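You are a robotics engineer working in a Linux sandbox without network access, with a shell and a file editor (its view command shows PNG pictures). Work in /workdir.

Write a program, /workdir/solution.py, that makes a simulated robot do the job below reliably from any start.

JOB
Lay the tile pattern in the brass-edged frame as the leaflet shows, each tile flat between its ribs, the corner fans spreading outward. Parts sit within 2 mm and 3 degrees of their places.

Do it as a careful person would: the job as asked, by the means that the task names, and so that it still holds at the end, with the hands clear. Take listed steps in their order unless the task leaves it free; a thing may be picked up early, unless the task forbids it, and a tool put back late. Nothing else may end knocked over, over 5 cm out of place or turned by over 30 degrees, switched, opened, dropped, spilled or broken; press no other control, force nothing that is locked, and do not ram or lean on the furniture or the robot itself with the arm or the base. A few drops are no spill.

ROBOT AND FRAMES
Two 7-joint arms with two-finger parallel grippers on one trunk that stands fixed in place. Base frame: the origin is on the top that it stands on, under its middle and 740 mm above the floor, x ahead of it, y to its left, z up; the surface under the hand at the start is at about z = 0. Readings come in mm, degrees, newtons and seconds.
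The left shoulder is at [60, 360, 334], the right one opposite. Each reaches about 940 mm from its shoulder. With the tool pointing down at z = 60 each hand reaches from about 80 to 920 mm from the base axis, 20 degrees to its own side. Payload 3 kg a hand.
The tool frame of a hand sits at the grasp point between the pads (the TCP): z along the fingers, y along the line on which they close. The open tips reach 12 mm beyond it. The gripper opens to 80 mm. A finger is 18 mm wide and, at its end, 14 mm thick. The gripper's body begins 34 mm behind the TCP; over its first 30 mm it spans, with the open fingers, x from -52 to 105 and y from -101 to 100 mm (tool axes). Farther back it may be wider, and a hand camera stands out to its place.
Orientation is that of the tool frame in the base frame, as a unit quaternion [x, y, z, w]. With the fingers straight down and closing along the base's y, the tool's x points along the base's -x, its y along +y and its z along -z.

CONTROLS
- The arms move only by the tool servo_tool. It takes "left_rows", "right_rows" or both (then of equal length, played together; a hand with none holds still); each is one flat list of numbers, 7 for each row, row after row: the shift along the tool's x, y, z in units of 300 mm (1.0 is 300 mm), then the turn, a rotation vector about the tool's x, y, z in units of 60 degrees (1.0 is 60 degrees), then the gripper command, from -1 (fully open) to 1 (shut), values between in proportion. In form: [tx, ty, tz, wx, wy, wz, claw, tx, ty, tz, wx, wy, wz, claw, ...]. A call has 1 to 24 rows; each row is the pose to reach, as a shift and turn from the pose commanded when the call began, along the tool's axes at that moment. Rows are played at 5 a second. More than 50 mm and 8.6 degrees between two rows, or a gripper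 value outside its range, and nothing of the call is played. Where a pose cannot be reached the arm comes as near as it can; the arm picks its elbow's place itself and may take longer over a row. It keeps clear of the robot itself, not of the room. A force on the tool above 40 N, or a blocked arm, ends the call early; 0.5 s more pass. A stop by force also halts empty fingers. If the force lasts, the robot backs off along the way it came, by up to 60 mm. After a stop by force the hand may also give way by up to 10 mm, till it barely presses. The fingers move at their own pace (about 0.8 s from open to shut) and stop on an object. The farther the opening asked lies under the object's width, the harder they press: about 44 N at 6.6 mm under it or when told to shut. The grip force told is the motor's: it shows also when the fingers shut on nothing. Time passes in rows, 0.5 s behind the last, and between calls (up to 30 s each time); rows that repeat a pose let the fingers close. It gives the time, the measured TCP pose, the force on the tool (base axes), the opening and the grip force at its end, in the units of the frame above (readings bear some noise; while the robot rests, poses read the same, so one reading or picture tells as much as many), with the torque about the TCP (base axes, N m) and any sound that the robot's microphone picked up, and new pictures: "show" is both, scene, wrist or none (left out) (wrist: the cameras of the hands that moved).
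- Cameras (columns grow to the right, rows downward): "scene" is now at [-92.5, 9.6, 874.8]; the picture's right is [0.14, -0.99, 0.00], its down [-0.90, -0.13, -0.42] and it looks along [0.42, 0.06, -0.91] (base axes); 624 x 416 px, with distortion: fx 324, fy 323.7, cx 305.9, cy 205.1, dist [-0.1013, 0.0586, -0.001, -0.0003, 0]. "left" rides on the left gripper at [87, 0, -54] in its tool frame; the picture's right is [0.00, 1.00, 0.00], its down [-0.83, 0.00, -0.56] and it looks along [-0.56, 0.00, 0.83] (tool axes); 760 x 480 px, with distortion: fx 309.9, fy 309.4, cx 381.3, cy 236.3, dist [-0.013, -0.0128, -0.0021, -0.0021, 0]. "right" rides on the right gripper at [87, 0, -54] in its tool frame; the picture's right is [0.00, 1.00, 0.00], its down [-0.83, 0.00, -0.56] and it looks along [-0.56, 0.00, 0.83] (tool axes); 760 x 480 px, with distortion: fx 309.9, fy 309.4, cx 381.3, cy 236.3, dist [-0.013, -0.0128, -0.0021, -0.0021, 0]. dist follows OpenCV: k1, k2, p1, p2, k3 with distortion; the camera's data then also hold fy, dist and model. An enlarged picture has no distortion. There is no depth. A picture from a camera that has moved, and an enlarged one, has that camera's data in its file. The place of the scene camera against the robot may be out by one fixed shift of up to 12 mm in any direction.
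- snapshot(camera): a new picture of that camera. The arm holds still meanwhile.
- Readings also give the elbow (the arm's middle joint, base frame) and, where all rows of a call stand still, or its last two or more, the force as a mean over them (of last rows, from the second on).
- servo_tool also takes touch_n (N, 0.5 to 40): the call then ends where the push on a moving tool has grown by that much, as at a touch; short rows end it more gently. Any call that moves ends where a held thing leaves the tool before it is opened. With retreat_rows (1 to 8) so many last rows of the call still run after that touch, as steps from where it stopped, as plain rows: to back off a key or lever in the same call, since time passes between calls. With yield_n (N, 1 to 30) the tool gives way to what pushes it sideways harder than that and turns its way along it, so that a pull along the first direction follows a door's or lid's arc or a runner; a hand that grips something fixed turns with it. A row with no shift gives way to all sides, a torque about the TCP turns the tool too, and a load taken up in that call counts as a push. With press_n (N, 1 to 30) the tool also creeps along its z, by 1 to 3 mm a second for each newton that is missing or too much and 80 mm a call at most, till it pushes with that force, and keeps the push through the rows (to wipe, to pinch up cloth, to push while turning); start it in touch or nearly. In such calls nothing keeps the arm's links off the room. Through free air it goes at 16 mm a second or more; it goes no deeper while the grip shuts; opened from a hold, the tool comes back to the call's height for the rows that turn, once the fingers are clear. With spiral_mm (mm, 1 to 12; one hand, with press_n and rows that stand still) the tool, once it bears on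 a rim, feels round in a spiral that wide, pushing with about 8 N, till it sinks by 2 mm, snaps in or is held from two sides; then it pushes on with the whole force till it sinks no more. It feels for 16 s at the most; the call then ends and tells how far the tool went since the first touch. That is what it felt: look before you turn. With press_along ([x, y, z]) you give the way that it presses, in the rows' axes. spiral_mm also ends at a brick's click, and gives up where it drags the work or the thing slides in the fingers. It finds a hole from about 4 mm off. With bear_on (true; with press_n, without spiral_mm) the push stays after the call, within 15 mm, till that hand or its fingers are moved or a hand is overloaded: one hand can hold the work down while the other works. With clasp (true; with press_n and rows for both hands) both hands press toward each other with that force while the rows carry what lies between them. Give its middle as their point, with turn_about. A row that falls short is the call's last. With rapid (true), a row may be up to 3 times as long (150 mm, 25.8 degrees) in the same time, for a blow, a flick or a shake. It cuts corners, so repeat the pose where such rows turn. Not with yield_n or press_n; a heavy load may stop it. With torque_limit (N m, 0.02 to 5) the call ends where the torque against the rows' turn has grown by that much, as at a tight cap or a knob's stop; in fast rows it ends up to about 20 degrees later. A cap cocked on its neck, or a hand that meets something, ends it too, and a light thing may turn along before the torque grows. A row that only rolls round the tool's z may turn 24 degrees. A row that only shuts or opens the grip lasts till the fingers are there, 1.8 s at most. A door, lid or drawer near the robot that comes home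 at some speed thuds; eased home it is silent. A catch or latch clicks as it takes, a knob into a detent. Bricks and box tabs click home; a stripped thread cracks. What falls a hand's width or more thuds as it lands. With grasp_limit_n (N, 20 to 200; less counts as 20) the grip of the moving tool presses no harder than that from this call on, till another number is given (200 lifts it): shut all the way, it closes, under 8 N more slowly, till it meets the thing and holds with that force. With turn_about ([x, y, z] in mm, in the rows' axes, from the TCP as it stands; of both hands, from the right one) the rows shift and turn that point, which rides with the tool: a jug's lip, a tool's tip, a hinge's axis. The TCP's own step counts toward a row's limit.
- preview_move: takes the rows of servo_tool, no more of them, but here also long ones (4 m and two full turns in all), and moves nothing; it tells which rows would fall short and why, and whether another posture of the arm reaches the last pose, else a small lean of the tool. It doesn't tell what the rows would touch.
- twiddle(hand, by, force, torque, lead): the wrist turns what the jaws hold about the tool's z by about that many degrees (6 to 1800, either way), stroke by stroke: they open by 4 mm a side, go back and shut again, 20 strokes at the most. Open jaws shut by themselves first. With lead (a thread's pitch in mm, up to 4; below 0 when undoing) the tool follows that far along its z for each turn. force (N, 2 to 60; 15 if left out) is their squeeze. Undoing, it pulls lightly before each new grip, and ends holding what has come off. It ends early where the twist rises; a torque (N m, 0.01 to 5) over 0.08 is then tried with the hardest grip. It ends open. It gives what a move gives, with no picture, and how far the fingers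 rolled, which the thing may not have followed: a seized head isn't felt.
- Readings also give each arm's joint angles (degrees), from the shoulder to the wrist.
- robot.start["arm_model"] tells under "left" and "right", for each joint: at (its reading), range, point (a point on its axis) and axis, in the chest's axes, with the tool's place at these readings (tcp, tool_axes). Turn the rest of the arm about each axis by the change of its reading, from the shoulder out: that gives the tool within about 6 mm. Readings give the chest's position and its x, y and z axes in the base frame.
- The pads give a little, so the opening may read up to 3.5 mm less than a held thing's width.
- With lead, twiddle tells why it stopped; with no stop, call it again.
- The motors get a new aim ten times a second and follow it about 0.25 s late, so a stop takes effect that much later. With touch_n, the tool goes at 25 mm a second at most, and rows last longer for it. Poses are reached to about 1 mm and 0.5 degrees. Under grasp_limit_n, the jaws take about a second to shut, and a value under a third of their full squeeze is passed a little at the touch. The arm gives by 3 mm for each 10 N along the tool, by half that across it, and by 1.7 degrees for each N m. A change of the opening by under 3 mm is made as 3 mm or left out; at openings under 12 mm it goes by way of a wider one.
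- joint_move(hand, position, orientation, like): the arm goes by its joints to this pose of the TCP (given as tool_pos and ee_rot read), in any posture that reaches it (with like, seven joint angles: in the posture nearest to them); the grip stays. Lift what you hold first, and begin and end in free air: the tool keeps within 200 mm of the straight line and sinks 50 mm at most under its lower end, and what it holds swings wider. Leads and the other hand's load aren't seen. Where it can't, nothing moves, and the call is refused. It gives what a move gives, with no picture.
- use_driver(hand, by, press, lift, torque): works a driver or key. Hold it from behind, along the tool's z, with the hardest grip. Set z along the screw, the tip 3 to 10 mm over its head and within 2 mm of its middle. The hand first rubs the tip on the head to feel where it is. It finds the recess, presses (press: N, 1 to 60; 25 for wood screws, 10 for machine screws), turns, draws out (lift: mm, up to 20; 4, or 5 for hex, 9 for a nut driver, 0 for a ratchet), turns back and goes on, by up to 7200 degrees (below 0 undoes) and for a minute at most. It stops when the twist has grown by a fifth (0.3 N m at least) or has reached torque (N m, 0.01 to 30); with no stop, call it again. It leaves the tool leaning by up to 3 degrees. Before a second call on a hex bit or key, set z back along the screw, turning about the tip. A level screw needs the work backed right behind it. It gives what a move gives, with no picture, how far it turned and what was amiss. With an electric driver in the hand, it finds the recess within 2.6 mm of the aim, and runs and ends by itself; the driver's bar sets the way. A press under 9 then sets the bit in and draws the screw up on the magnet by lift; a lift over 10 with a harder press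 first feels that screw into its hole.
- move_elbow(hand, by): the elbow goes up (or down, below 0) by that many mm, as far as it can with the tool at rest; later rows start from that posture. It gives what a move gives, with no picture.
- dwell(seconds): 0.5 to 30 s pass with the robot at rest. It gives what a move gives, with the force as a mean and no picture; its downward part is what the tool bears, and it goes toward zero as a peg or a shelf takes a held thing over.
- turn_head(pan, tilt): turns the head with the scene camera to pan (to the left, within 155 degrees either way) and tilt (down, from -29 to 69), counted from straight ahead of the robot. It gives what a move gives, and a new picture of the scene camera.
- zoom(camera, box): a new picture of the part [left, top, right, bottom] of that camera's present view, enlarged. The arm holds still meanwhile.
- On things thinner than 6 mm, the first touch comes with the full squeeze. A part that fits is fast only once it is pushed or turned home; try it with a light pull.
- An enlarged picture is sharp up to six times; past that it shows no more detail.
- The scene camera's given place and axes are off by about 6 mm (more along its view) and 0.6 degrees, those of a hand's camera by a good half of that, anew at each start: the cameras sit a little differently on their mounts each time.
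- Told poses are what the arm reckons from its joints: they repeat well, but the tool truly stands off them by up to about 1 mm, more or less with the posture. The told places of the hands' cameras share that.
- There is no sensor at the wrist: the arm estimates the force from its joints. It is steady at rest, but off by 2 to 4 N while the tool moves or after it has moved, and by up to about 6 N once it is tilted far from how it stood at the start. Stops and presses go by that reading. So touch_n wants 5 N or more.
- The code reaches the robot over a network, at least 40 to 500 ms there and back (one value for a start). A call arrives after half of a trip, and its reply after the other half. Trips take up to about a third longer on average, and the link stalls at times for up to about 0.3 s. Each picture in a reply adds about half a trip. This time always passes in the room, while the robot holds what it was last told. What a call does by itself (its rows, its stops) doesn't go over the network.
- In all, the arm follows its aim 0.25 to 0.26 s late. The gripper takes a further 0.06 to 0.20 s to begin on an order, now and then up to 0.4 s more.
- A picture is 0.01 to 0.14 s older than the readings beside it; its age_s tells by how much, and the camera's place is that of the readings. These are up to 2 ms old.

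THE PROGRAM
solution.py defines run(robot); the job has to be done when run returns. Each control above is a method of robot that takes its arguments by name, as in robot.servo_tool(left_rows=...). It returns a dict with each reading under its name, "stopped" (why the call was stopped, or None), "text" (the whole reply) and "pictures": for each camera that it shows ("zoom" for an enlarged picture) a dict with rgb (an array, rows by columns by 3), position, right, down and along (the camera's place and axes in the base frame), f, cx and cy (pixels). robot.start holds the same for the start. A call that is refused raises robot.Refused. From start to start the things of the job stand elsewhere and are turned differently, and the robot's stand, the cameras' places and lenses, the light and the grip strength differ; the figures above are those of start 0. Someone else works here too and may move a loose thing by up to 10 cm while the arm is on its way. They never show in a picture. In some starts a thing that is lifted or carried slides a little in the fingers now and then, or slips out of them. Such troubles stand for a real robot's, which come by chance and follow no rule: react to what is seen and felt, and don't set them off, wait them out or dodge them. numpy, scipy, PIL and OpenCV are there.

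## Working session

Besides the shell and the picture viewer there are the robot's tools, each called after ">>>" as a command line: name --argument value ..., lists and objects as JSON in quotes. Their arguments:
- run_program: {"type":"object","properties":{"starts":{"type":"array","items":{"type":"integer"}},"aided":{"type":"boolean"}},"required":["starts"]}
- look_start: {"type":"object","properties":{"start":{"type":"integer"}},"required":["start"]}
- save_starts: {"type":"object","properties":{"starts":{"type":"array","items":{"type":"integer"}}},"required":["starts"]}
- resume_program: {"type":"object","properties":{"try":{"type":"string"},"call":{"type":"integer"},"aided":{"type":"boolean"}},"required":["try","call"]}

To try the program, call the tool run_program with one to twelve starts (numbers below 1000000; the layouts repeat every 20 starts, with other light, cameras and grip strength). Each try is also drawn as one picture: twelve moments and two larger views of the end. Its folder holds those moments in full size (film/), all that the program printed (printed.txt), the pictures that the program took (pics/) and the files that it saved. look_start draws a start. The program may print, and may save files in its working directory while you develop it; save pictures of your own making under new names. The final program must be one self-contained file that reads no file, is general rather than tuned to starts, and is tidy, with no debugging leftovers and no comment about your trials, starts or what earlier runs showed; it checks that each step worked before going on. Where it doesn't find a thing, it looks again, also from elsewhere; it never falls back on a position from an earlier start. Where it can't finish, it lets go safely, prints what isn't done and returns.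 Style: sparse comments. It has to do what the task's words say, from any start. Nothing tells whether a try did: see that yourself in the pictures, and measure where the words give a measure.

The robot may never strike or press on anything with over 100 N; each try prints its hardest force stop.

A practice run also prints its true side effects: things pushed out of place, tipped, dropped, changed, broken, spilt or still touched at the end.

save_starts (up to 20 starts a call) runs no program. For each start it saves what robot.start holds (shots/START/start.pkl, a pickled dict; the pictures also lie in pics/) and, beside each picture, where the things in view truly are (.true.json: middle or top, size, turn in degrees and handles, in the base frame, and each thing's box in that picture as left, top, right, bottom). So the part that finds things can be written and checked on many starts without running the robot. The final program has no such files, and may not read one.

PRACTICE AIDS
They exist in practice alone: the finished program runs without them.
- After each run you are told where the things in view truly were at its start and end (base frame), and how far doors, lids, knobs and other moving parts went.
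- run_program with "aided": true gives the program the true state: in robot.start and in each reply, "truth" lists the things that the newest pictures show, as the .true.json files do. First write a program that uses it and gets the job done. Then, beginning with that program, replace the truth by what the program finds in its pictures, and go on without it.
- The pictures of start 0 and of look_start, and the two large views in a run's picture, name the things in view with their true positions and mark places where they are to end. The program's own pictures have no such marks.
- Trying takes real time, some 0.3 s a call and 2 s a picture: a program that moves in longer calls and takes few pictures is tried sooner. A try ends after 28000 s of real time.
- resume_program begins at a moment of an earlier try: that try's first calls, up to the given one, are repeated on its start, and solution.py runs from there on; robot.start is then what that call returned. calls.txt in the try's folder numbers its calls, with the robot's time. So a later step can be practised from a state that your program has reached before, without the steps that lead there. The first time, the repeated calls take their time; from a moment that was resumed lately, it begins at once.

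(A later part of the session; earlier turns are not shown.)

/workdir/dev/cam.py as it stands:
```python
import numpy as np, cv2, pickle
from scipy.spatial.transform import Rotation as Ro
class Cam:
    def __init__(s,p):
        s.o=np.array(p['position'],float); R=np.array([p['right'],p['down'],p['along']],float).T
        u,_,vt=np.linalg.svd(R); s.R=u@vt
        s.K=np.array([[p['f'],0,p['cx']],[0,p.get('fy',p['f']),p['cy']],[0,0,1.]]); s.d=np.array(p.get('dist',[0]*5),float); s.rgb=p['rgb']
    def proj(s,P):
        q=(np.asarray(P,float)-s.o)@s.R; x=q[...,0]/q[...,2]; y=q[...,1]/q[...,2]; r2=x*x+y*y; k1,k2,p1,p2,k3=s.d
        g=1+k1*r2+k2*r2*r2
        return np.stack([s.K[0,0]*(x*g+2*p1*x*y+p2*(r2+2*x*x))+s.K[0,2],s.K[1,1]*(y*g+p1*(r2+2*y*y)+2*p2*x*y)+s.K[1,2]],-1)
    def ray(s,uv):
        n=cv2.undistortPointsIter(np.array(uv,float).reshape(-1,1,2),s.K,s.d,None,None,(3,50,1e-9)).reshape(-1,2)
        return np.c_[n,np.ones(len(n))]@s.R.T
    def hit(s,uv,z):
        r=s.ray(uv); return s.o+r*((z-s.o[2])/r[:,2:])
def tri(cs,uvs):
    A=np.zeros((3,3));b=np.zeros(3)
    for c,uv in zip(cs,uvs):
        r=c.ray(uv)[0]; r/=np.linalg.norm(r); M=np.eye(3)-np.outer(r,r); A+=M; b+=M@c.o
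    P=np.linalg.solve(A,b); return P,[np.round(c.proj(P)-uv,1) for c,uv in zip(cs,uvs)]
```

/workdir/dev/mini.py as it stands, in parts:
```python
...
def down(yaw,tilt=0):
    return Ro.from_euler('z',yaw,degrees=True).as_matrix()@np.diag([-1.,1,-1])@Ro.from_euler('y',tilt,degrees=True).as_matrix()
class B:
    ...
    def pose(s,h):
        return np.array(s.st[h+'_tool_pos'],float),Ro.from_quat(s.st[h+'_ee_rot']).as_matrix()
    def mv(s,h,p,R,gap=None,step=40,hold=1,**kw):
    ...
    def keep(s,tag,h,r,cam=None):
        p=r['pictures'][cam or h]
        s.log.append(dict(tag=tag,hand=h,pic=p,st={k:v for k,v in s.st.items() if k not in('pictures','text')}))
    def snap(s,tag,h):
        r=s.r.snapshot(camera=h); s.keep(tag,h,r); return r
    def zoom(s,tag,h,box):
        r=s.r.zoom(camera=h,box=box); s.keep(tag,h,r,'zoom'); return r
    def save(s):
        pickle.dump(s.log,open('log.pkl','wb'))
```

View /workdir/dev/a.png

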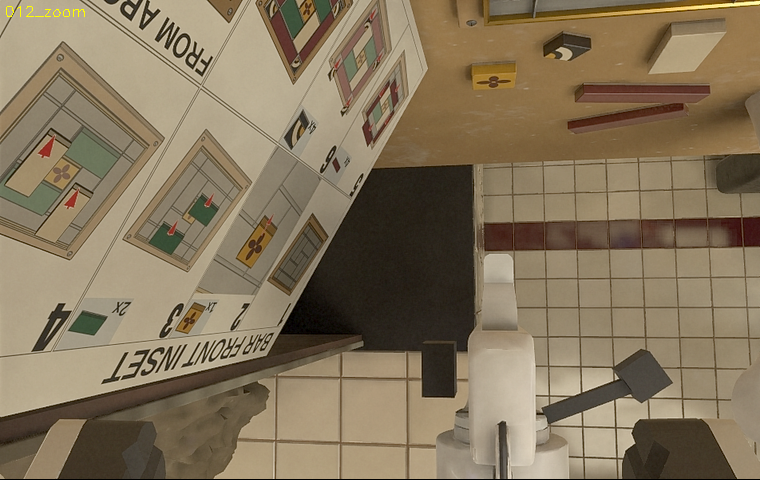

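```bash
cd /workdir; cat > dev/t3.py <<'EOF'
import sys; sys.path.insert(0,'dev')
from cam import *
L=pickle.load(open('runs/007_start17/log.pkl','rb')); C={l['tag']:Cam(l['pic']) for l in L}
S=pickle.load(open('shots/17/start.pkl','rb'))['pictures']
cs=[C['wall'],Cam(S['right']),C['side'],C['hand'],C['sc'],Cam(S['scene'])]
# plane sweep: for x hypothesis, render z profile at y in [-480,-420]
rows=[]
for X in (700,740,780,820,860):
    zs=np.arange(450,-150,-2.); ys=np.arange(-520,-260,2.)
    P=np.stack(np.broadcast_arrays(X,ys[None,:],zs[:,None]),-1).astype(float)
    t=[]
    for c in (cs[0],cs[1],cs[4],cs[5]):
        uv=c.proj(P).astype(np.float32); t.append(cv2.remap(c.rgb,uv[...,0],uv[...,1],1)[...,::-1])
    rows.append(np.hstack(t+[t[0][:,:10]*0]))
im=np.vstack([np.hstack(rows[:3]),np.hstack(rows[3:]+[rows[0]*0])])
cv2.imwrite('dev/a.png',(255*(im/255.)**.7).astype(np.uint8))
EOF
python3 dev/t3.py
```

```text
(no output)
```

View /workdir/dev/a.png

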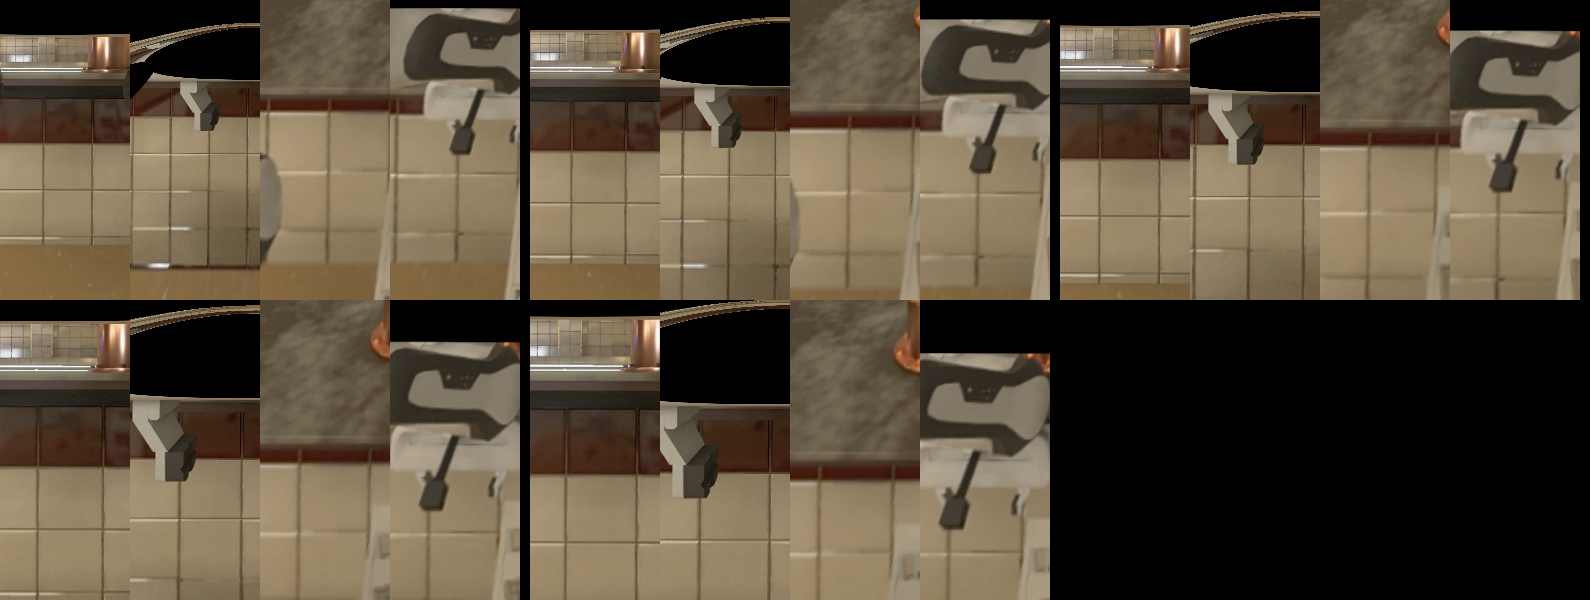

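```bash
cd /workdir; cat dev/mini.py > solution.py; cat >> solution.py <<'EOF'
import builtins
LOG=open('log.txt','w')
def print(*a): builtins.print(*a,file=LOG,flush=True)
def proj(p, P):
    d=np.array(P,float)-p['position']
    x,y,z=d@p['right'],d@p['down'],d@p['along']
    x/=z;y/=z
    k=p['dist'];r2=x*x+y*y
    s=1+k[0]*r2+k[1]*r2*r2
    return np.array([p['f']*x*s+p['cx'],p['fy']*y*s+p['cy']])
def run(robot):
    b=B(robot); R='right';L='left'; S={L:1,R:-1}
    tr=robot.start['truth']; lf=[t for t in tr if t['name']=='leaflet'][0]
    F=np.array(lf['centre'][:2]+[0])-[247.5,0,0]
    for h in S:
        p=b.pose(h)[0]; b.mv(h,[400,p[1],max(p[2],320)],down(0))
    for h in S:
        b.mv(h,[380,S[h]*480,300],down(S[h]*30))
        b.mv(h,[200,S[h]*700,300],down(S[h]*70))
    r=robot.turn_head(pan=0,tilt=62); b.keep('sc',R,r,'scene'); p=r['pictures']['scene']
    for dy in (-350,0,350):
        uv=np.array([proj(p,F+[x,dy+y,0]) for x in(-230,260) for y in(-200,200)])
        r=robot.zoom(camera='scene',box=[int(v) for v in np.clip(np.r_[uv.min(0),uv.max(0)],0,[623,415,623,415])]); b.keep('scz',R,r,'zoom')
    for h in S:
        s=S[h]
        b.mv(h,[400,s*420,250],down(0))
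        b.mv(h,F+[45,0,160],down(0,25)); b.snap('cal',h)
        for yaw,z,d in((0,110,10),(-s*90,110,10),(-s*180,110,10),(-s*180,55,30),(-s*90,55,30),(0,55,30)):
            D=down(yaw); b.mv(h,F+[0,0,z]-D[:,0]*d,D); b.snap('cal',h)
        n=0
        for t in tr:
            c=np.array(t['centre']); d=np.hypot(*(c[:2]-[60,s*360]))
            if t['name']!='leaflet' and 300<d<700 and c[0]<F[0]+40 and s*(c[1]-F[1])>0 and c[0]>220 and n<2:
                n+=1
                b.mv(h,[F[0],c[1]*.5+F[1]*.5,70],down(0),gap=0)
                b.mv(h,[c[0],c[1],70],down(0)); b.snap('look '+t['name'],h)
                b.mv(h,[c[0],c[1],29],down(0)); r=b.mv(h,[c[0],c[1],20],down(0),step=1,touch_n=5); print('TOUCH',h,r[h+'_tool_pos'])
                b.mv(h,[c[0],c[1],70],down(0))
        b.mv(h,F+[0,0,90],down(0),gap=0); b.mv(h,F+[0,0,36],down(0)); r=b.mv(h,F+[0,0,20],down(0),step=1,touch_n=5); print('TOUCH bed',h,r[h+'_tool_pos'])
        b.mv(h,F+[0,0,90],down(0))
        b.mv(h,[400,s*420,250],down(0),gap=80)
        b.mv(h,[200,s*700,300],down(s*70))
    b.save()
EOF
```

```text
(no output)
```

>>> run_program --starts '[0,1,2,7,11,14,17,19]' --aided true

```text
start 0: the program ran to its end; ended at 105 s after 58 calls; force stops 0; side effects: none; picture: runs/008_start0/film.png
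truly, at the start (base frame, mm): flower tile middle [385.0, 229.0, 6.0], turned -138.0 degrees; oblong tile middle [199.0, 280.0, 6.0], turned -74.0 degrees; border tile middle [203.0, 367.0, 6.0], turned 7.0 degrees; corner tile middle [360.0, -139.0, 6.0], turned -79.0 degrees; oblong tile middle [123.0, -53.0, 6.0], turned -84.0 degrees; border tile middle [354.0, 428.0, 6.0], turned -58.0 degrees; corner tile middle [362.0, -200.0, 6.0], turned 38.0 degrees; oblong tile middle [282.0, -146.0, 6.0], turned -62.0 degrees; border tile middle [327.0, -277.0, 6.0], turned -7.0 degrees; corner tile middle [449.0, 379.0, 6.0], turned -102.0 degrees; oblong tile middle [292.0, 237.0, 6.0], turned -77.0 degrees; border tile middle [357.0, -358.0, 6.0], turned 14.0 degrees; corner tile middle [433.0, -223.0, 6.0], turned 81.0 degrees; leaflet middle [547.0, 42.0, 133.0], turned -90.0 degrees
truly, at the end (base frame, mm): flower tile middle [385.0, 229.0, 6.0], turned -138.0 degrees; oblong tile middle [199.0, 280.0, 6.0], turned -74.0 degrees; border tile middle [203.0, 367.0, 6.0], turned 7.0 degrees; corner tile middle [360.0, -139.0, 6.0], turned -79.0 degrees; oblong tile middle [123.0, -53.0, 6.0], turned -84.0 degrees; border tile middle [354.0, 428.0, 6.0], turned -58.0 degrees; corner tile middle [362.0, -200.0, 6.0], turned 38.0 degrees; oblong tile middle [282.0, -146.0, 6.0], turned -62.0 degrees; border tile middle [327.0, -277.0, 6.0], turned -7.0 degrees; corner tile middle [449.0, 379.0, 6.0], turned -102.0 degrees; oblong tile middle [292.0, 237.0, 6.0], turned -77.0 degrees; border tile middle [357.0, -358.0, 6.0], turned 14.0 degrees; corner tile middle [433.0, -223.0, 6.0], turned 81.0 degrees

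start 1: the program ran to its end; ended at 131 s after 64 calls; force stops 0; side effects: none; picture: runs/008_start1/film.png
truly, at the start (base frame, mm): flower tile middle [413.0, 344.0, 6.0], turned -122.0 degrees; oblong tile middle [180.0, 363.0, 6.0], turned -59.0 degrees; border tile middle [318.0, 486.0, 6.0], turned 12.0 degrees; corner tile middle [342.0, -53.0, 6.0], turned -156.0 degrees; oblong tile middle [131.0, 31.0, 6.0], turned 118.0 degrees; border tile middle [389.0, 579.0, 6.0], turned 28.0 degrees; corner tile middle [451.0, -118.0, 6.0], turned -4.0 degrees; oblong tile middle [238.0, -45.0, 6.0], turned -115.0 degrees; border tile middle [235.0, -182.0, 6.0], turned -6.0 degrees; corner tile middle [485.0, 460.0, 6.0], turned -120.0 degrees; oblong tile middle [307.0, 400.0, 6.0], turned 161.0 degrees; border tile middle [322.0, -261.0, 6.0], turned -9.0 degrees; corner tile middle [315.0, -107.0, 6.0], turned 72.0 degrees; leaflet middle [554.0, 150.0, 133.0], turned -90.0 degrees
truly, at the end (base frame, mm): flower tile middle [413.0, 344.0, 6.0], turned -122.0 degrees; oblong tile middle [180.0, 363.0, 6.0], turned -59.0 degrees; border tile middle [318.0, 486.0, 6.0], turned 12.0 degrees; corner tile middle [342.0, -53.0, 6.0], turned -156.0 degrees; oblong tile middle [131.0, 31.0, 6.0], turned 118.0 degrees; border tile middle [389.0, 579.0, 6.0], turned 28.0 degrees; corner tile middle [451.0, -118.0, 6.0], turned -4.0 degrees; oblong tile middle [238.0, -45.0, 6.0], turned -115.0 degrees; border tile middle [235.0, -182.0, 6.0], turned -6.0 degrees; corner tile middle [485.0, 460.0, 6.0], turned -120.0 degrees; oblong tile middle [307.0, 400.0, 6.0], turned 161.0 degrees; border tile middle [322.0, -261.0, 6.0],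 turned -9.0 degrees; corner tile middle [315.0, -107.0, 6.0], turned 72.0 degrees

start 2: the program ran to its end; ended at 123 s after 76 calls; force stops 0; side effects: none; picture: runs/008_start2/film.png
truly, at the start (base frame, mm): flower tile middle [431.0, 372.0, 6.0], turned -116.0 degrees; oblong tile middle [246.0, 368.0, 6.0], turned -111.0 degrees; border tile middle [394.0, 454.0, 6.0], turned -3.0 degrees; corner tile middle [492.0, -24.0, 6.0], turned -59.0 degrees; oblong tile middle [364.0, -58.0, 6.0], turned -94.0 degrees; border tile middle [318.0, 566.0, 6.0], turned 29.0 degrees; corner tile middle [546.0, -102.0, 6.0], turned 35.0 degrees; oblong tile middle [429.0, -57.0, 6.0], turned -91.0 degrees; border tile middle [402.0, -169.0, 6.0], turned -10.0 degrees; corner tile middle [544.0, 449.0, 6.0], turned 179.0 degrees; oblong tile middle [342.0, 358.0, 6.0], turned -110.0 degrees; border tile middle [390.0, -252.0, 6.0], turned 19.0 degrees; corner tile middle [525.0, -153.0, 6.0], turned -89.0 degrees; leaflet middle [654.0, 150.0, 133.0], turned -90.0 degrees
truly, at the end (base frame, mm): flower tile middle [431.0, 372.0, 6.0], turned -116.0 degrees; oblong tile middle [246.0, 368.0, 6.0], turned -111.0 degrees; border tile middle [394.0, 454.0, 6.0], turned -3.0 degrees; corner tile middle [492.0, -24.0, 6.0], turned -59.0 degrees; oblong tile middle [364.0, -58.0, 6.0], turned -94.0 degrees; border tile middle [318.0, 566.0, 6.0], turned 29.0 degrees; corner tile middle [546.0, -102.0, 6.0], turned 35.0 degrees; oblong tile middle [429.0, -57.0, 6.0], turned -91.0 degrees; border tile middle [402.0, -169.0, 6.0], turned -10.0 degrees; corner tile middle [544.0, 449.0, 6.0], turned 179.0 degrees; oblong tile middle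 [342.0, 358.0, 6.0], turned -110.0 degrees; border tile middle [390.0, -252.0, 6.0], turned 19.0 degrees; corner tile middle [525.0, -153.0, 6.0], turned -89.0 degrees

start 7: the program ran to its end; ended at 124 s after 76 calls; force stops 0; side effects: none; picture: runs/008_start7/film.png
truly, at the start (base frame, mm): flower tile middle [470.0, 115.0, 6.0], turned 77.0 degrees; oblong tile middle [246.0, 71.0, 6.0], turned -99.0 degrees; border tile middle [411.0, 299.0, 6.0], turned 1.0 degrees; corner tile middle [493.0, -222.0, 6.0], turned -15.0 degrees; oblong tile middle [217.0, -244.0, 6.0], turned -101.0 degrees; border tile middle [479.0, 358.0, 6.0], turned -11.0 degrees; corner tile middle [596.0, -310.0, 6.0], turned -94.0 degrees; oblong tile middle [426.0, -280.0, 6.0], turned -77.0 degrees; border tile middle [286.0, -361.0, 6.0], turned -16.0 degrees; corner tile middle [572.0, 216.0, 6.0], turned -89.0 degrees; oblong tile middle [410.0, 203.0, 6.0], turned -102.0 degrees; border tile middle [352.0, -456.0, 6.0], turned -27.0 degrees; corner tile middle [660.0, -318.0, 6.0], turned 68.0 degrees; leaflet middle [654.0, -50.0, 133.0], turned -90.0 degrees
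truly, at the end (base frame, mm): flower tile middle [470.0, 115.0, 6.0], turned 77.0 degrees; oblong tile middle [246.0, 71.0, 6.0], turned -99.0 degrees; border tile middle [411.0, 299.0, 6.0], turned 1.0 degrees; corner tile middle [493.0, -222.0, 6.0], turned -15.0 degrees; oblong tile middle [217.0, -244.0, 6.0], turned -101.0 degrees; border tile middle [479.0, 358.0, 6.0], turned -11.0 degrees; corner tile middle [596.0, -310.0, 6.0], turned -94.0 degrees; oblong tile middle [426.0, -280.0, 6.0], turned -77.0 degrees; border tile middle [286.0, -361.0, 6.0], turned -16.0 degrees; corner tile middle [572.0, 216.0, 6.0], turned -89.0 degrees; oblong tile middle [410.0, 203.0, 6.0], turned -102.0 degrees; border tile middle [352.0, -456.0, 6.0], turned -27.0 degrees; corner tile middle [660.0, -318.0, 6.0], turned 68.0 degrees

start 11: the program ran to its end; ended at 101 s after 64 calls; force stops 0; side effects: none; picture: runs/008_start11/film.png
truly, at the start (base frame, mm): flower tile middle [483.0, 200.0, 6.0], turned -173.0 degrees; oblong tile middle [292.0, 177.0, 6.0], turned -74.0 degrees; border tile middle [485.0, 342.0, 6.0], turned -2.0 degrees; corner tile middle [499.0, -191.0, 6.0], turned -95.0 degrees; oblong tile middle [290.0, -201.0, 6.0], turned -77.0 degrees; border tile middle [290.0, 360.0, 6.0], turned -34.0 degrees; corner tile middle [514.0, -289.0, 6.0], turned 5.0 degrees; oblong tile middle [441.0, -252.0, 6.0], turned -81.0 degrees; border tile middle [379.0, -340.0, 6.0], turned -8.0 degrees; corner tile middle [478.0, 267.0, 6.0], turned -101.0 degrees; oblong tile middle [416.0, 226.0, 6.0], turned -93.0 degrees; border tile middle [522.0, -422.0, 6.0], turned 8.0 degrees; corner tile middle [605.0, -289.0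, 6.0], turned 97.0 degrees; leaflet middle [643.0, 1.0, 133.0], turned -88.0 degrees
truly, at the end (base frame, mm): flower tile middle [483.0, 200.0, 6.0], turned -173.0 degrees; oblong tile middle [292.0, 177.0, 6.0], turned -74.0 degrees; border tile middle [485.0, 342.0, 6.0], turned -2.0 degrees; corner tile middle [499.0, -191.0, 6.0], turned -95.0 degrees; oblong tile middle [290.0, -201.0, 6.0], turned -77.0 degrees; border tile middle [290.0, 360.0, 6.0], turned -34.0 degrees; corner tile middle [514.0, -289.0, 6.0], turned 5.0 degrees; oblong tile middle [441.0, -252.0, 6.0], turned -81.0 degrees; border tile middle [379.0, -340.0, 6.0], turned -8.0 degrees; corner tile middle [478.0, 267.0, 6.0], turned -101.0 degrees; oblong tile middle [416.0, 226.0, 6.0], turned -93.0 degrees; border tile middle [522.0, -422.0, 6.0], turned 8.0 degrees; corner tile middle [605.0, -289.0, 6.0], turned 97.0 degrees

start 14: the program ran to its end; ended at 103 s after 64 calls; force stops 0; side effects: none; picture: runs/008_start14/film.png
truly, at the start (base frame, mm): flower tile middle [413.0, 130.0, 6.0], turned -69.0 degrees; oblong tile middle [211.0, 183.0, 6.0], turned -103.0 degrees; border tile middle [332.0, 257.0, 6.0], turned 0.0 degrees; corner tile middle [433.0, -213.0, 6.0], turned -60.0 degrees; oblong tile middle [221.0, -281.0, 6.0], turned -143.0 degrees; border tile middle [438.0, 381.0, 6.0], turned 2.0 degrees; corner tile middle [463.0, -331.0, 6.0], turned 44.0 degrees; oblong tile middle [352.0, -266.0, 6.0], turned -110.0 degrees; border tile middle [293.0, -379.0, 6.0], turned 17.0 degrees; corner tile middle [537.0, 228.0, 6.0], turned -120.0 degrees; oblong tile middle [286.0, 180.0, 6.0], turned -83.0 degrees; border tile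 middle [362.0, -464.0, 6.0], turned -18.0 degrees; corner tile middle [415.0, -391.0, 6.0], turned 32.0 degrees; leaflet middle [601.0, -78.0, 133.0], turned -90.0 degrees
truly, at the end (base frame, mm): flower tile middle [413.0, 130.0, 6.0], turned -69.0 degrees; oblong tile middle [211.0, 183.0, 6.0], turned -103.0 degrees; border tile middle [332.0, 257.0, 6.0], turned 0.0 degrees; corner tile middle [433.0, -213.0, 6.0], turned -60.0 degrees; oblong tile middle [221.0, -281.0, 6.0], turned -143.0 degrees; border tile middle [438.0, 381.0, 6.0], turned 2.0 degrees; corner tile middle [463.0, -331.0, 6.0], turned 44.0 degrees; oblong tile middle [352.0, -266.0, 6.0], turned -110.0 degrees; border tile middle [293.0, -379.0, 6.0], turned 17.0 degrees; corner tile middle [537.0, 228.0, 6.0], turned -120.0 degrees; oblong tile middle [286.0, 180.0, 6.0], turned -83.0 degrees; border tile middle [362.0, -464.0, 6.0], turned -18.0 degrees; corner tile middle [415.0, -391.0, 6.0], turned 32.0 degrees

start 17: the program ran to its end; ended at 101 s after 64 calls; force stops 0; side effects: none; picture: runs/008_start17/film.png
truly, at the start (base frame, mm): flower tile middle [398.0, 238.0, 6.0], turned 89.0 degrees; oblong tile middle [129.0, 217.0, 6.0], turned -85.0 degrees; border tile middle [250.0, 315.0, 6.0], turned -11.0 degrees; corner tile middle [337.0, -188.0, 6.0], turned 85.0 degrees; oblong tile middle [119.0, -154.0, 6.0], turned -120.0 degrees; border tile middle [247.0, 404.0, 6.0], turned 26.0 degrees; corner tile middle [458.0, -272.0, 6.0], turned -75.0 degrees; oblong tile middle [247.0, -213.0, 6.0], turned -57.0 degrees; border tile middle [255.0, -312.0, 6.0], turned 3.0 degrees; corner tile middle [339.0, 179.0, 6.0], turned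 149.0 degrees; oblong tile middle [242.0, 200.0, 6.0], turned -89.0 degrees; border tile middle [401.0, -406.0, 6.0], turned -10.0 degrees; corner tile middle [566.0, -244.0, 6.0], turned 94.0 degrees; leaflet middle [554.0, 0.0, 133.0], turned -90.0 degrees
truly, at the end (base frame, mm): flower tile middle [398.0, 238.0, 6.0], turned 89.0 degrees; oblong tile middle [129.0, 217.0, 6.0], turned -85.0 degrees; border tile middle [250.0, 315.0, 6.0], turned -11.0 degrees; corner tile middle [337.0, -188.0, 6.0], turned 85.0 degrees; oblong tile middle [119.0, -154.0, 6.0], turned -120.0 degrees; border tile middle [247.0, 404.0, 6.0], turned 26.0 degrees; corner tile middle [458.0, -272.0, 6.0], turned -75.0 degrees; oblong tile middle [247.0, -213.0, 6.0], turned -57.0 degrees; border tile middle [255.0, -312.0, 6.0], turned 3.0 degrees; corner tile middle [338.0, 179.0, 6.0], turned 149.0 degrees; oblong tile middle [242.0, 200.0, 6.0], turned -89.0 degrees; border tile middle [401.0, -406.0, 6.0], turned -10.0 degrees; corner tile middle [566.0, -244.0, 6.0], turned 94.0 degrees

start 19: the program ran to its end; ended at 123 s after 76 calls; force stops 0; side effects: none; picture: runs/008_start19/film.png
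truly, at the start (base frame, mm): flower tile middle [447.0, 166.0, 6.0], turned -78.0 degrees; oblong tile middle [265.0, 207.0, 6.0], turned 34.0 degrees; border tile middle [315.0, 331.0, 6.0], turned 8.0 degrees; corner tile middle [381.0, -269.0, 6.0], turned -83.0 degrees; oblong tile middle [245.0, -222.0, 6.0], turned -125.0 degrees; border tile middle [362.0, 429.0, 6.0], turned -8.0 degrees; corner tile middle [515.0, -258.0, 6.0], turned -29.0 degrees; oblong tile middle [379.0, -192.0, 6.0], turned -93.0 degrees; border tile middle [284.0, -309.0, 6.0], turned 2.0 degrees; corner tile middle [474.0, 311.0, 6.0], turned -110.0 degrees; oblong tile middle [369.0, 209.0, 6.0], turned -111.0 degrees; border tile middle [328.0, -442.0, 6.0], turned -11.0 degrees; corner tile middle [435.0, -360.0, 6.0], turned 91.0 degrees; leaflet middle [594.0, 23.0, 133.0], turned -89.0 degrees
truly, at the end (base frame, mm): flower tile middle [447.0, 166.0, 6.0], turned -78.0 degrees; oblong tile middle [265.0, 207.0, 6.0], turned 34.0 degrees; border tile middle [315.0, 331.0, 6.0], turned 8.0 degrees; corner tile middle [381.0, -269.0, 6.0], turned -83.0 degrees; oblong tile middle [245.0, -222.0, 6.0], turned -125.0 degrees; border tile middle [362.0, 429.0, 6.0], turned -8.0 degrees; corner tile middle [515.0, -258.0, 6.0], turned -29.0 degrees; oblong tile middle [379.0, -192.0, 6.0], turned -93.0 degrees; border tile middle [284.0, -309.0, 6.0], turned 2.0 degrees; corner tile middle [474.0, 311.0, 6.0], turned -110.0 degrees; oblong tile middle [369.0, 209.0, 6.0], turned -111.0 degrees; border tile middle [328.0, -442.0, 6.0], turned -11.0 degrees; corner tile middle [435.0, -360.0, 6.0], turned 91.0 degrees
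```

```bash
cd /workdir; for d in runs/008*; do echo $d $(grep TOUCH $d/log.txt | sed -E 's/TOUCH //; s/\[.*, ([0-9.]+)\]/\1/'); awk '{print}' $d/log.txt | grep -E "err \[[^]]*[0-9]{2}\.|err \[[^]]*[3-9]\.[0-9]" | grep -v "stopped in row" | cut -c1-140; done
```

```text
runs/008_start0 bed left 27.9 right 24.7 bed right 29.6
runs/008_start1 bed left 24.4 right 24.4 right 24.1 bed right 24.3
r 70.3 [351.5 150.  160. ] err [-3.9  0.8 -0.4] [-0.06 -0.04  0.25] F [-0.8, 1.2, 1.9] gap 80.0 0.0 
r 73.1 [316.5 150.  110. ] err [-3.8  0.8 -0.1] [0.11 0.   0.46] F [1.3, 1.3, 2.6] gap 80.0 0.1 
r 77.4 [306.5 160.  110. ] err [-3.8  0.6  0.4] [-0.08 -0.24  0.32] F [0.1, 0.4, 1.4] gap 80.0 0.2 
r 81.8 [296.5 150.  110. ] err [-3.9  0.7 -0.1] [ 0.11 -0.    0.34] F [0.8, 2.0, 0.6] gap 80.0 0.0 
r 84.1 [276.5 150.   55. ] err [-4.2 -0.2 -0.1] [ 0.11 -0.11  0.23] F [-0.1, 2.0, 1.8] gap 80.0 0.1 
r 88.4 [306.5 180.   55. ] err [-3.8  0.9 -0.3] [-0.08  0.08  0.32] F [-0.6, 1.2, 2.2] gap 80.0 0.1 
r 92.5 [336.5 150.   55. ] err [-3.9  0.8 -0.2] [0.11 0.   0.11] F [-0.4, 1.2, 1.3] gap 80.0 0.0 
r 95.1 [306.5  48.5  70. ] err [-3.9  0.5 -0.7] [-0.11 -0.23  0.23] F [-0.1, 1.4, 2.0] gap 0.0 19.5 
r 96.9 [342. -53.  70.] err [-3.3  0.6 -0.2] [-0.11 -0.11  0.34] F [-0.3, 2.6, -0.1] gap 0.0 19.7 
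r 99.3 [342. -53.  29.] err [-3.2  1.3 -0.6] [-0.11 -0.11  0.23] F [0.5, 1.9, 0.5] gap 0.0 19.3 
r 130.7 [ 200. -700.  300.] err [-4.3  1.3  0.9] [-0.16 -0.03 -0.3 ] F [0.1, 2.6, 1.4] gap 79.7 0.1 
runs/008_start11 left 24.3 bed left 24.5 right 24.1 bed right 24.0
runs/008_start14 bed left 28.8 right 24.2 right 24.5 bed right 29.5
runs/008_start17 left 24.1 bed left 24.2 right 24.4 bed right 24.6
r 68.9 [306.5  10.  110. ] err [-3.1 -0.2 -2.9] [-0.16 -0.32  0.4 ] F [-0.2, 0.1, -0.9] gap 80.0 0.1 
r 73.7 [276.5   0.   55. ] err [-3.1 -1.  -2.3] [-0.46 -0.11  0.23] F [0.1, -0.2, -0.4] gap 80.0 0.1 
runs/008_start19 left 24.1 left 24.2 bed left 29.1 right 24.6 right 24.6 bed right 29.3
l 69.3 [200. 700. 300.] err [-1.9  1.6 -3.4] [-0.28 -0.2   0.05] F [0.2, 1.0, -0.3] gap 79.8 0.0 
runs/008_start2 left 24.1 left 24.1 bed left 24.3 right 24.2 right 24.2 bed right 24.4
runs/008_start7 left 24.5 left 24.3 bed left 24.4 right 24.2 right 24.0 bed right 24.0
l 70.2 [200. 700. 300.] err [-3.3 -1.   0.2] [-0.25 -0.04  0.21] F [0.4, -2.1, -1.8] gap 79.6 0.1 
r 77.7 [416.5 -50.  110. ] err [-1.   0.  -3.2] [-0.46  0.    0.34] F [0.1, -0.5, 1.6] gap 80.1 0.1 
```

```bash
cd /workdir; sed -n '1,6p;19,22p' runs/008_start1/log.txt | cut -c1-120; cat > dev/t4.py <<'EOF'
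import sys; sys.path.insert(0,'dev')
from cam import *
ims=[]
for s in (0,1,2,7,11,14,17,19):
    L=pickle.load(open(f'runs/008_start{s}/log.pkl','rb'))
    xs=np.arange(760,40,-2.); ys=np.arange(700,-700,-2.)
    P=np.stack(np.broadcast_arrays(xs[:,None],ys[None,:],12.),-1)
    out=np.zeros(P.shape,np.uint8)
    for l in L:
        if l['tag']=='scz':
            c=Cam(l['pic']); uv=c.proj(P).astype(np.float32); t=cv2.remap(c.rgb,uv[...,0],uv[...,1],1); m=t.sum(-1)>0; out[m]=t[m]
            f=c.K[0,0]
    cv2.putText(out,f'{s} f{f:.0f}',(5,20),0,.6,(255,255,0),2); ims.append(out[...,::-1])
cv2.imwrite('dev/a.png',np.vstack([np.hstack(ims[i:i+2]) for i in range(0,8,2)]))
EOF
python3 dev/t4.py
```

```text
l 1.8 [400.  446.4 342.2] err [0.  0.4 0. ] [ 0.   -0.11  0.  ] F [0.0, 0.6, 0.6] gap 80.0 0.0 
r 4.2 [ 400.  -134.8  320. ] err [-0.6 -0.5  0. ] [ 0.   -0.11  0.  ] F [0.1, 1.6, 0.2] gap 80.0 0.2 
l 6.2 [380. 480. 300.] err [0.6 0.2 0. ] [-0.25  0.05 -0.09] F [-1.3, 0.3, 2.0] gap 80.0 0.0 
l 9.0 [200. 700. 300.] err [-0.3  0.2  0.3] [-0.04  0.25  0.05] F [-1.0, 0.3, 0.8] gap 80.0 0.1 
r 12.0 [ 380. -480.  300.] err [-0.6 -0.5  0.1] [ 0.11 -0.03  0.09] F [1.3, 0.7, -0.1] gap 80.0 0.0 
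r 14.7 [ 200. -700.  300.] err [-0.9  0.  -0.5] [ 0.09 -0.07  0.2 ] F [1.3, 1.2, 0.7] gap 80.0 0.1 
l 56.9 [306.5 150.   90. ] err [0.5 0.  0.2] [-0.23  0.46  0.11] F [-0.7, 0.7, -0.1] gap 0.0 19.2 
l 60.0 [400. 420. 250.] err [ 0.1  1.  -0.7] [0.11 0.11 0.  ] F [-1.2, 0.9, -0.8] gap 80.0 0.0 
l 63.1 [200. 700. 300.] err [ 0.4  0.1 -0.2] [ 0.    0.   -0.11] F [-0.8, 0.6, 1.1] gap 80.0 0.1 
r 66.2 [ 400. -420.  250.] err [-2.   1.5 -0.2] [0.   0.   0.34] F [-0.6, 2.1, 1.9] gap 80.0 0.0 
```

View /workdir/dev/a.png

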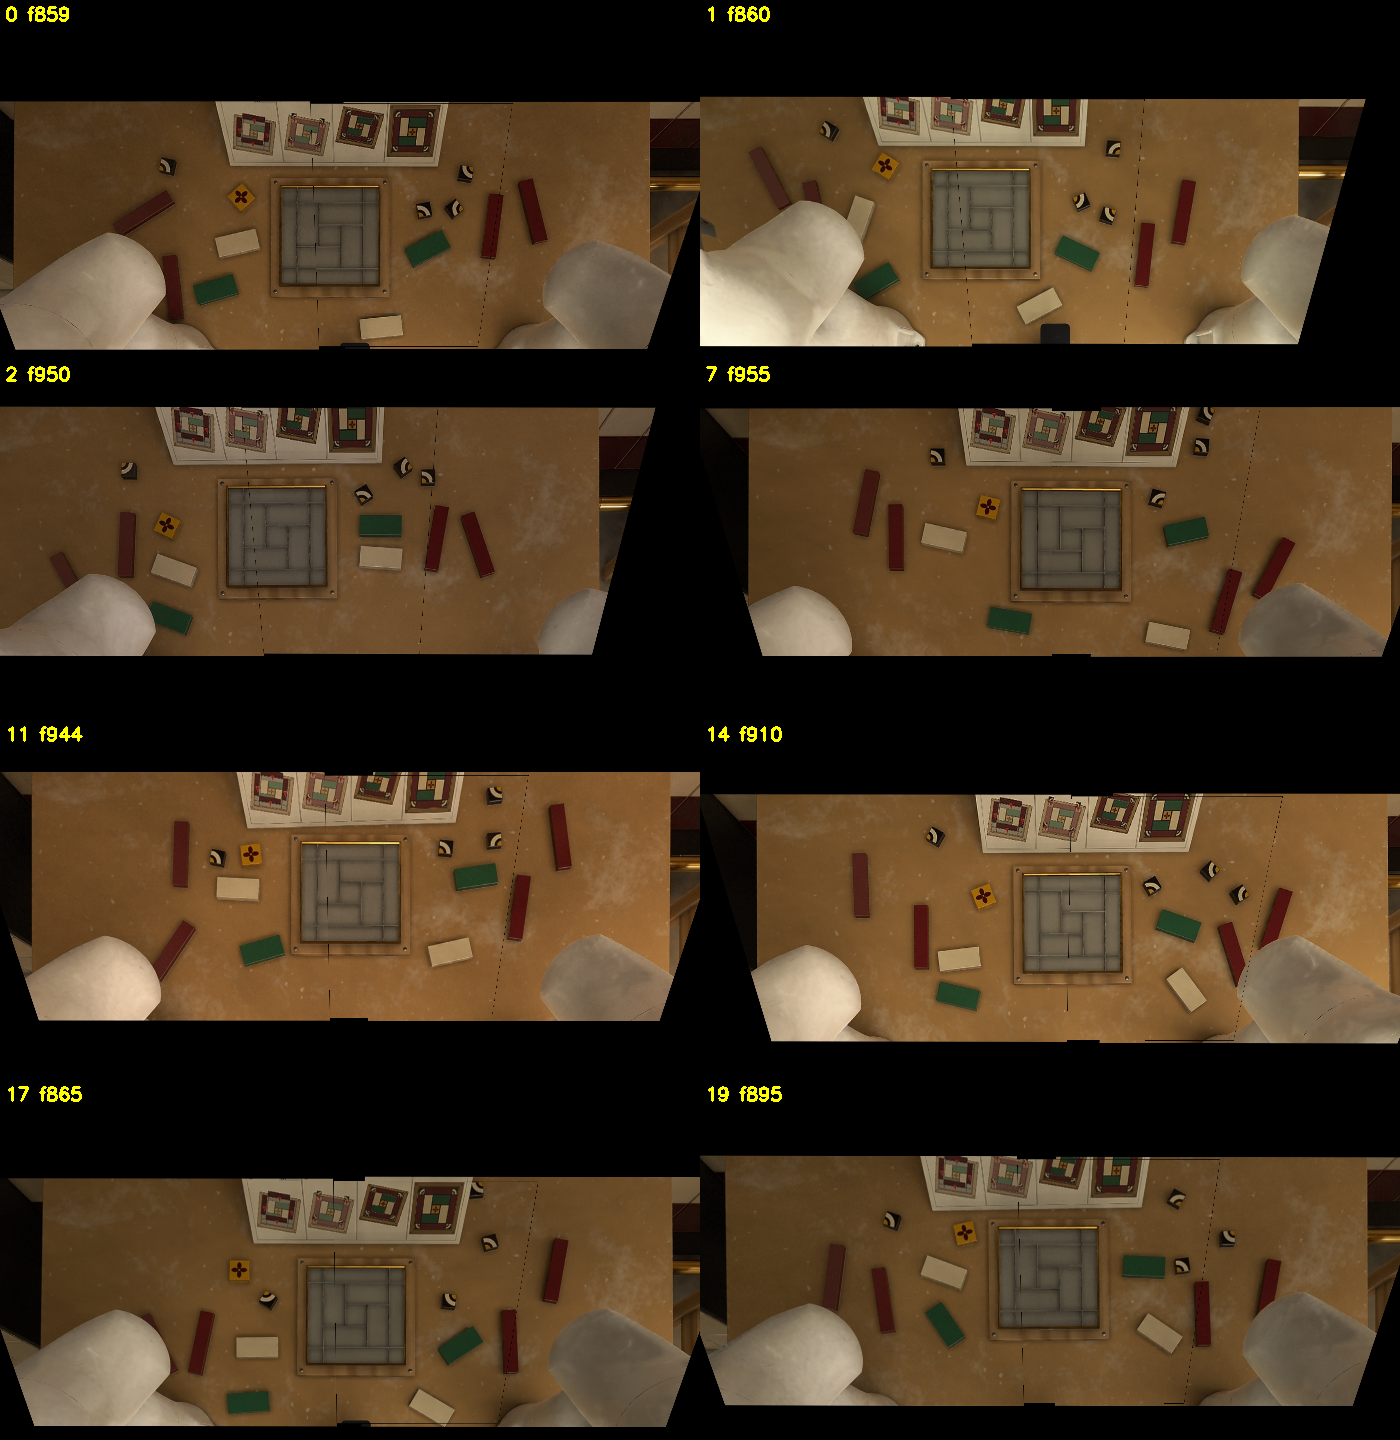

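```bash
cd /workdir; cat > dev/t5.py <<'EOF'
import sys,json; sys.path.insert(0,'dev')
from cam import *
import copy
from scipy.optimize import least_squares
from scipy.ndimage import gaussian_filter1d
np.set_printoptions(precision=2,suppress=True,linewidth=150)
def rz(a): return Ro.from_euler('z',a,degrees=True).as_matrix()
def corr(c,m):
    d=copy.copy(c); d.o=c.o+c.R@m[:3]; d.R=c.R@Ro.from_rotvec(m[3:],degrees=True).as_matrix(); return d
def samp(im,uv): 
    uv=uv.astype(np.float32); return cv2.remap(im,uv[...,0],uv[...,1],1)
G0=np.array([96.6,12, 97.6,18, 100,18, 100,12.])
def edges(c,F,G,rng):
    im=cv2.GaussianBlur(c.rgb.astype(np.float32),(0,0),.7); f=(im[...,1]-im[...,2])/(im[...,1]+im[...,2]+10)
    out=[]
    for k in range(4):
        R=rz(F[2]+90*k); o=(c.o-[F[0],F[1],0])@R
        for j,pol in ((0 if o[0]<94 else 1,1),(2 if o[0]<100 else 3,-1)):
            t=np.linspace(-90,90,46)
            P=np.c_[t*0+G[2*j],t,t*0+G[2*j+1]]@R.T+[F[0],F[1],0]
            uv=c.proj(P); tg=c.proj(P+R[:,1])-uv; tg/=np.linalg.norm(tg,axis=1)[:,None]; n=tg[:,::-1]*[1,-1]
            s=((c.proj(P+R[:,0])-uv)*n).sum(1); n*=np.sign(s)[:,None]; s=abs(s)
            q=(P-c.o)@c.R
            ok=(q[:,2]>10)&(abs(q[:,0]/q[:,2])<1.3)&(uv[:,0]>8)&(uv[:,0]<752)&(uv[:,1]>8)&(uv[:,1]<470)&~((uv[:,1]>320)&(abs(abs(uv[:,0]-381)-110-(uv[:,1]-320)*.8)<60+(uv[:,1]-320)*.2))
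            d=np.arange(-20,20.1,.25)
            pr=np.mean([samp(f,uv[:,None]+n[:,None]*d[None,:,None]+tg[:,None]*w) for w in(-2,-1,0,1,2)],0)
            g=pol*np.gradient(gaussian_filter1d(pr,2,axis=1),axis=1)*4
            gm=np.where(abs(d)[None]<np.maximum(1.5,rng*s)[:,None],g,-1); i=gm.argmax(1); a=gm.max(1)
            ok&=(a>.035)&(i>0)&(i<len(d)-1)
            for m in np.nonzero(ok)[0]:
                y0,y1,y2=g[m,i[m]-1:i[m]+2]
                if y1<y0 or y1<y2: continue
                e=d[i[m]]+.25*.5*(y0-y2)/(y0-2*y1+y2)
                out.append([k,j,t[m],*(uv[m]+n[m]*e),*n[m]])
    return np.array(out)
def res(c,F,G,E):
    a=np.radians(F[2]+90*E[:,0]); j=E[:,1].astype(int); d=G[2*j]; z=G[2*j+1]
    P=np.c_[F[0]+d*np.cos(a)-E[:,2]*np.sin(a),F[1]+d*np.sin(a)+E[:,2]*np.cos(a),z]
    return ((c.proj(P)-E[:,3:5])*E[:,5:7]).sum(1)
if __name__=='__main__':
  ALL={}
  for s in (0,1,2,7,11,14,17,19):
    L=pickle.load(open(f'runs/008_start{s}/log.pkl','rb'))
    lf=[t for t in json.load(open(f'shots/{s}/pics/000_scene.true.json'))['things'] if t['name']=='leaflet'][0]['centre']
    for h in('left','right'):
        cs=[Cam(l['pic']) for l in L if l['tag']=='cal' and l['hand']==h]
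        # coarse
        c=cs[0]; xs=np.arange(-150,151.); P=np.stack(np.broadcast_arrays(xs[:,None]+lf[0]-247,xs[None]+lf[1],12.),-1)
        im=samp(c.rgb.astype(np.float32),c.proj(P)); g=((im[...,0]-im[...,2])/(im[...,0]+im[...,2])<.25).astype(np.float32)
        sc=2*cv2.boxFilter(g,-1,(193,193),normalize=False)-cv2.boxFilter(g,-1,(215,215),normalize=False); sc[:120]=0;sc[-120:]=0;sc[:,:120]=0;sc[:,-120:]=0
        i,j=np.unravel_index(sc.argmax(),sc.shape); F=np.r_[P[i,j,:2],0]; m=np.zeros(6); G=G0.copy()
        for rng,use in ((6,1),(6,4),(4,7),(2,7),(1.5,7)):
            Es=[edges(corr(c,m),F,G,rng) for c in cs[:use]]
            def f(x):
                return np.concatenate([res(corr(c,x[:6]),x[6:9],G,E) for c,E in zip(cs,Es)]+[x[:3]/6,x[3:6]/.6])
            r=least_squares(f,np.r_[m,F],loss='soft_l1',f_scale=.5); m,F=r.x[:6],r.x[6:9]
        ALL[s,h]=(cs,Es,m,F)
        print(s,h,m,F,'leaf-frame',np.array(lf[:2])-F[:2],'rms',np.median(abs(r.fun)).round(2),len(r.fun))
  pickle.dump(ALL,open('dev/cal.pkl','wb'))
EOF
time python3 dev/t5.py
```

```text
0 left [ 0.53 -0.4   5.93 -0.07 -0.17  0.33] [305.24  49.95   0.04] leaf-frame [241.76  -7.95] rms 0.35 1361
0 right [ 0.2   1.43  3.46  0.03 -0.19 -0.27] [305.48  50.61   0.15] leaf-frame [241.52  -8.61] rms 0.45 1387
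1 left [-0.52  0.5  -2.86  0.14  0.37 -0.2 ] [305.2  149.77   0.17] leaf-frame [248.8    0.23] rms 0.36 1395
1 right [ 1.36 -0.41  4.27  0.49  0.24 -0.38] [305.04 149.78   0.52] leaf-frame [248.96   0.22] rms 0.36 1339
2 left [-4.22  3.2  -4.09  0.35  0.15 -0.55] [404.97 149.88   0.54] leaf-frame [249.03   0.12] rms 0.47 1465
2 right [-2.61 -2.34 -1.12 -0.25 -0.1  -0.07] [405.9  149.74   0.2 ] leaf-frame [248.1    0.26] rms 0.36 1493
7 left [ 0.54  1.8  -1.76  0.23 -0.08  0.18] [404.72 -50.08   0.1 ] leaf-frame [249.28   0.08] rms 0.44 1474
7 right [-1.22  1.25  0.06  0.42  0.53 -0.16] [404.98 -49.62   0.24] leaf-frame [249.02  -0.38] rms 0.38 1350
11 left [-1.58  3.74 -5.18 -0.13  0.23 -0.19] [404.31  -0.01   0.12] leaf-frame [238.69   1.01] rms 0.48 1441
11 right [-3.97  2.13  0.37 -0.05  0.22 -0.14] [404.16  -0.46   0.27] leaf-frame [238.84   1.46] rms 0.32 1447
14 left [ 1.83  0.18 -0.42  0.28 -0.26 -0.11] [354.73 -49.96  -0.01] leaf-frame [246.27 -28.04] rms 0.39 1300
14 right [ 0.63 -1.2   0.58  0.26 -0.09  0.36] [355.59 -49.66  -0.34] leaf-frame [245.41 -28.34] rms 0.48 1432
17 left [-0.37 -2.15 -0.69  0.44  0.08 -0.21] [304.05   0.37   0.33] leaf-frame [249.95  -0.37] rms 0.38 1367
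17 right [-2.64  0.88 -4.94 -0.2   0.27 -0.26] [304.91   0.22   0.46] leaf-frame [249.09  -0.22] rms 0.3 1491
19 left [ 1.8   2.56  1.57  0.35  0.3  -0.62] [354.12  -0.28   0.48] leaf-frame [239.88  23.28] rms 0.6 1422
19 right [ 0.94  1.18 -1.81  0.21  0.41 -0.26] [356.14  -1.07   0.14] leaf-frame [237.86  24.07] rms 0.4 1384/workdir/dev/t5.py:49: RuntimeWarning: invalid value encountered in divide
  im=samp(c.rgb.astype(np.float32),c.proj(P)); g=((im[...,0]-im[...,2])/(im[...,0]+im[...,2])<.25).astype(np.float32)

real	0m13.243s
user	0m16.259s
sys	0m0.970s
```

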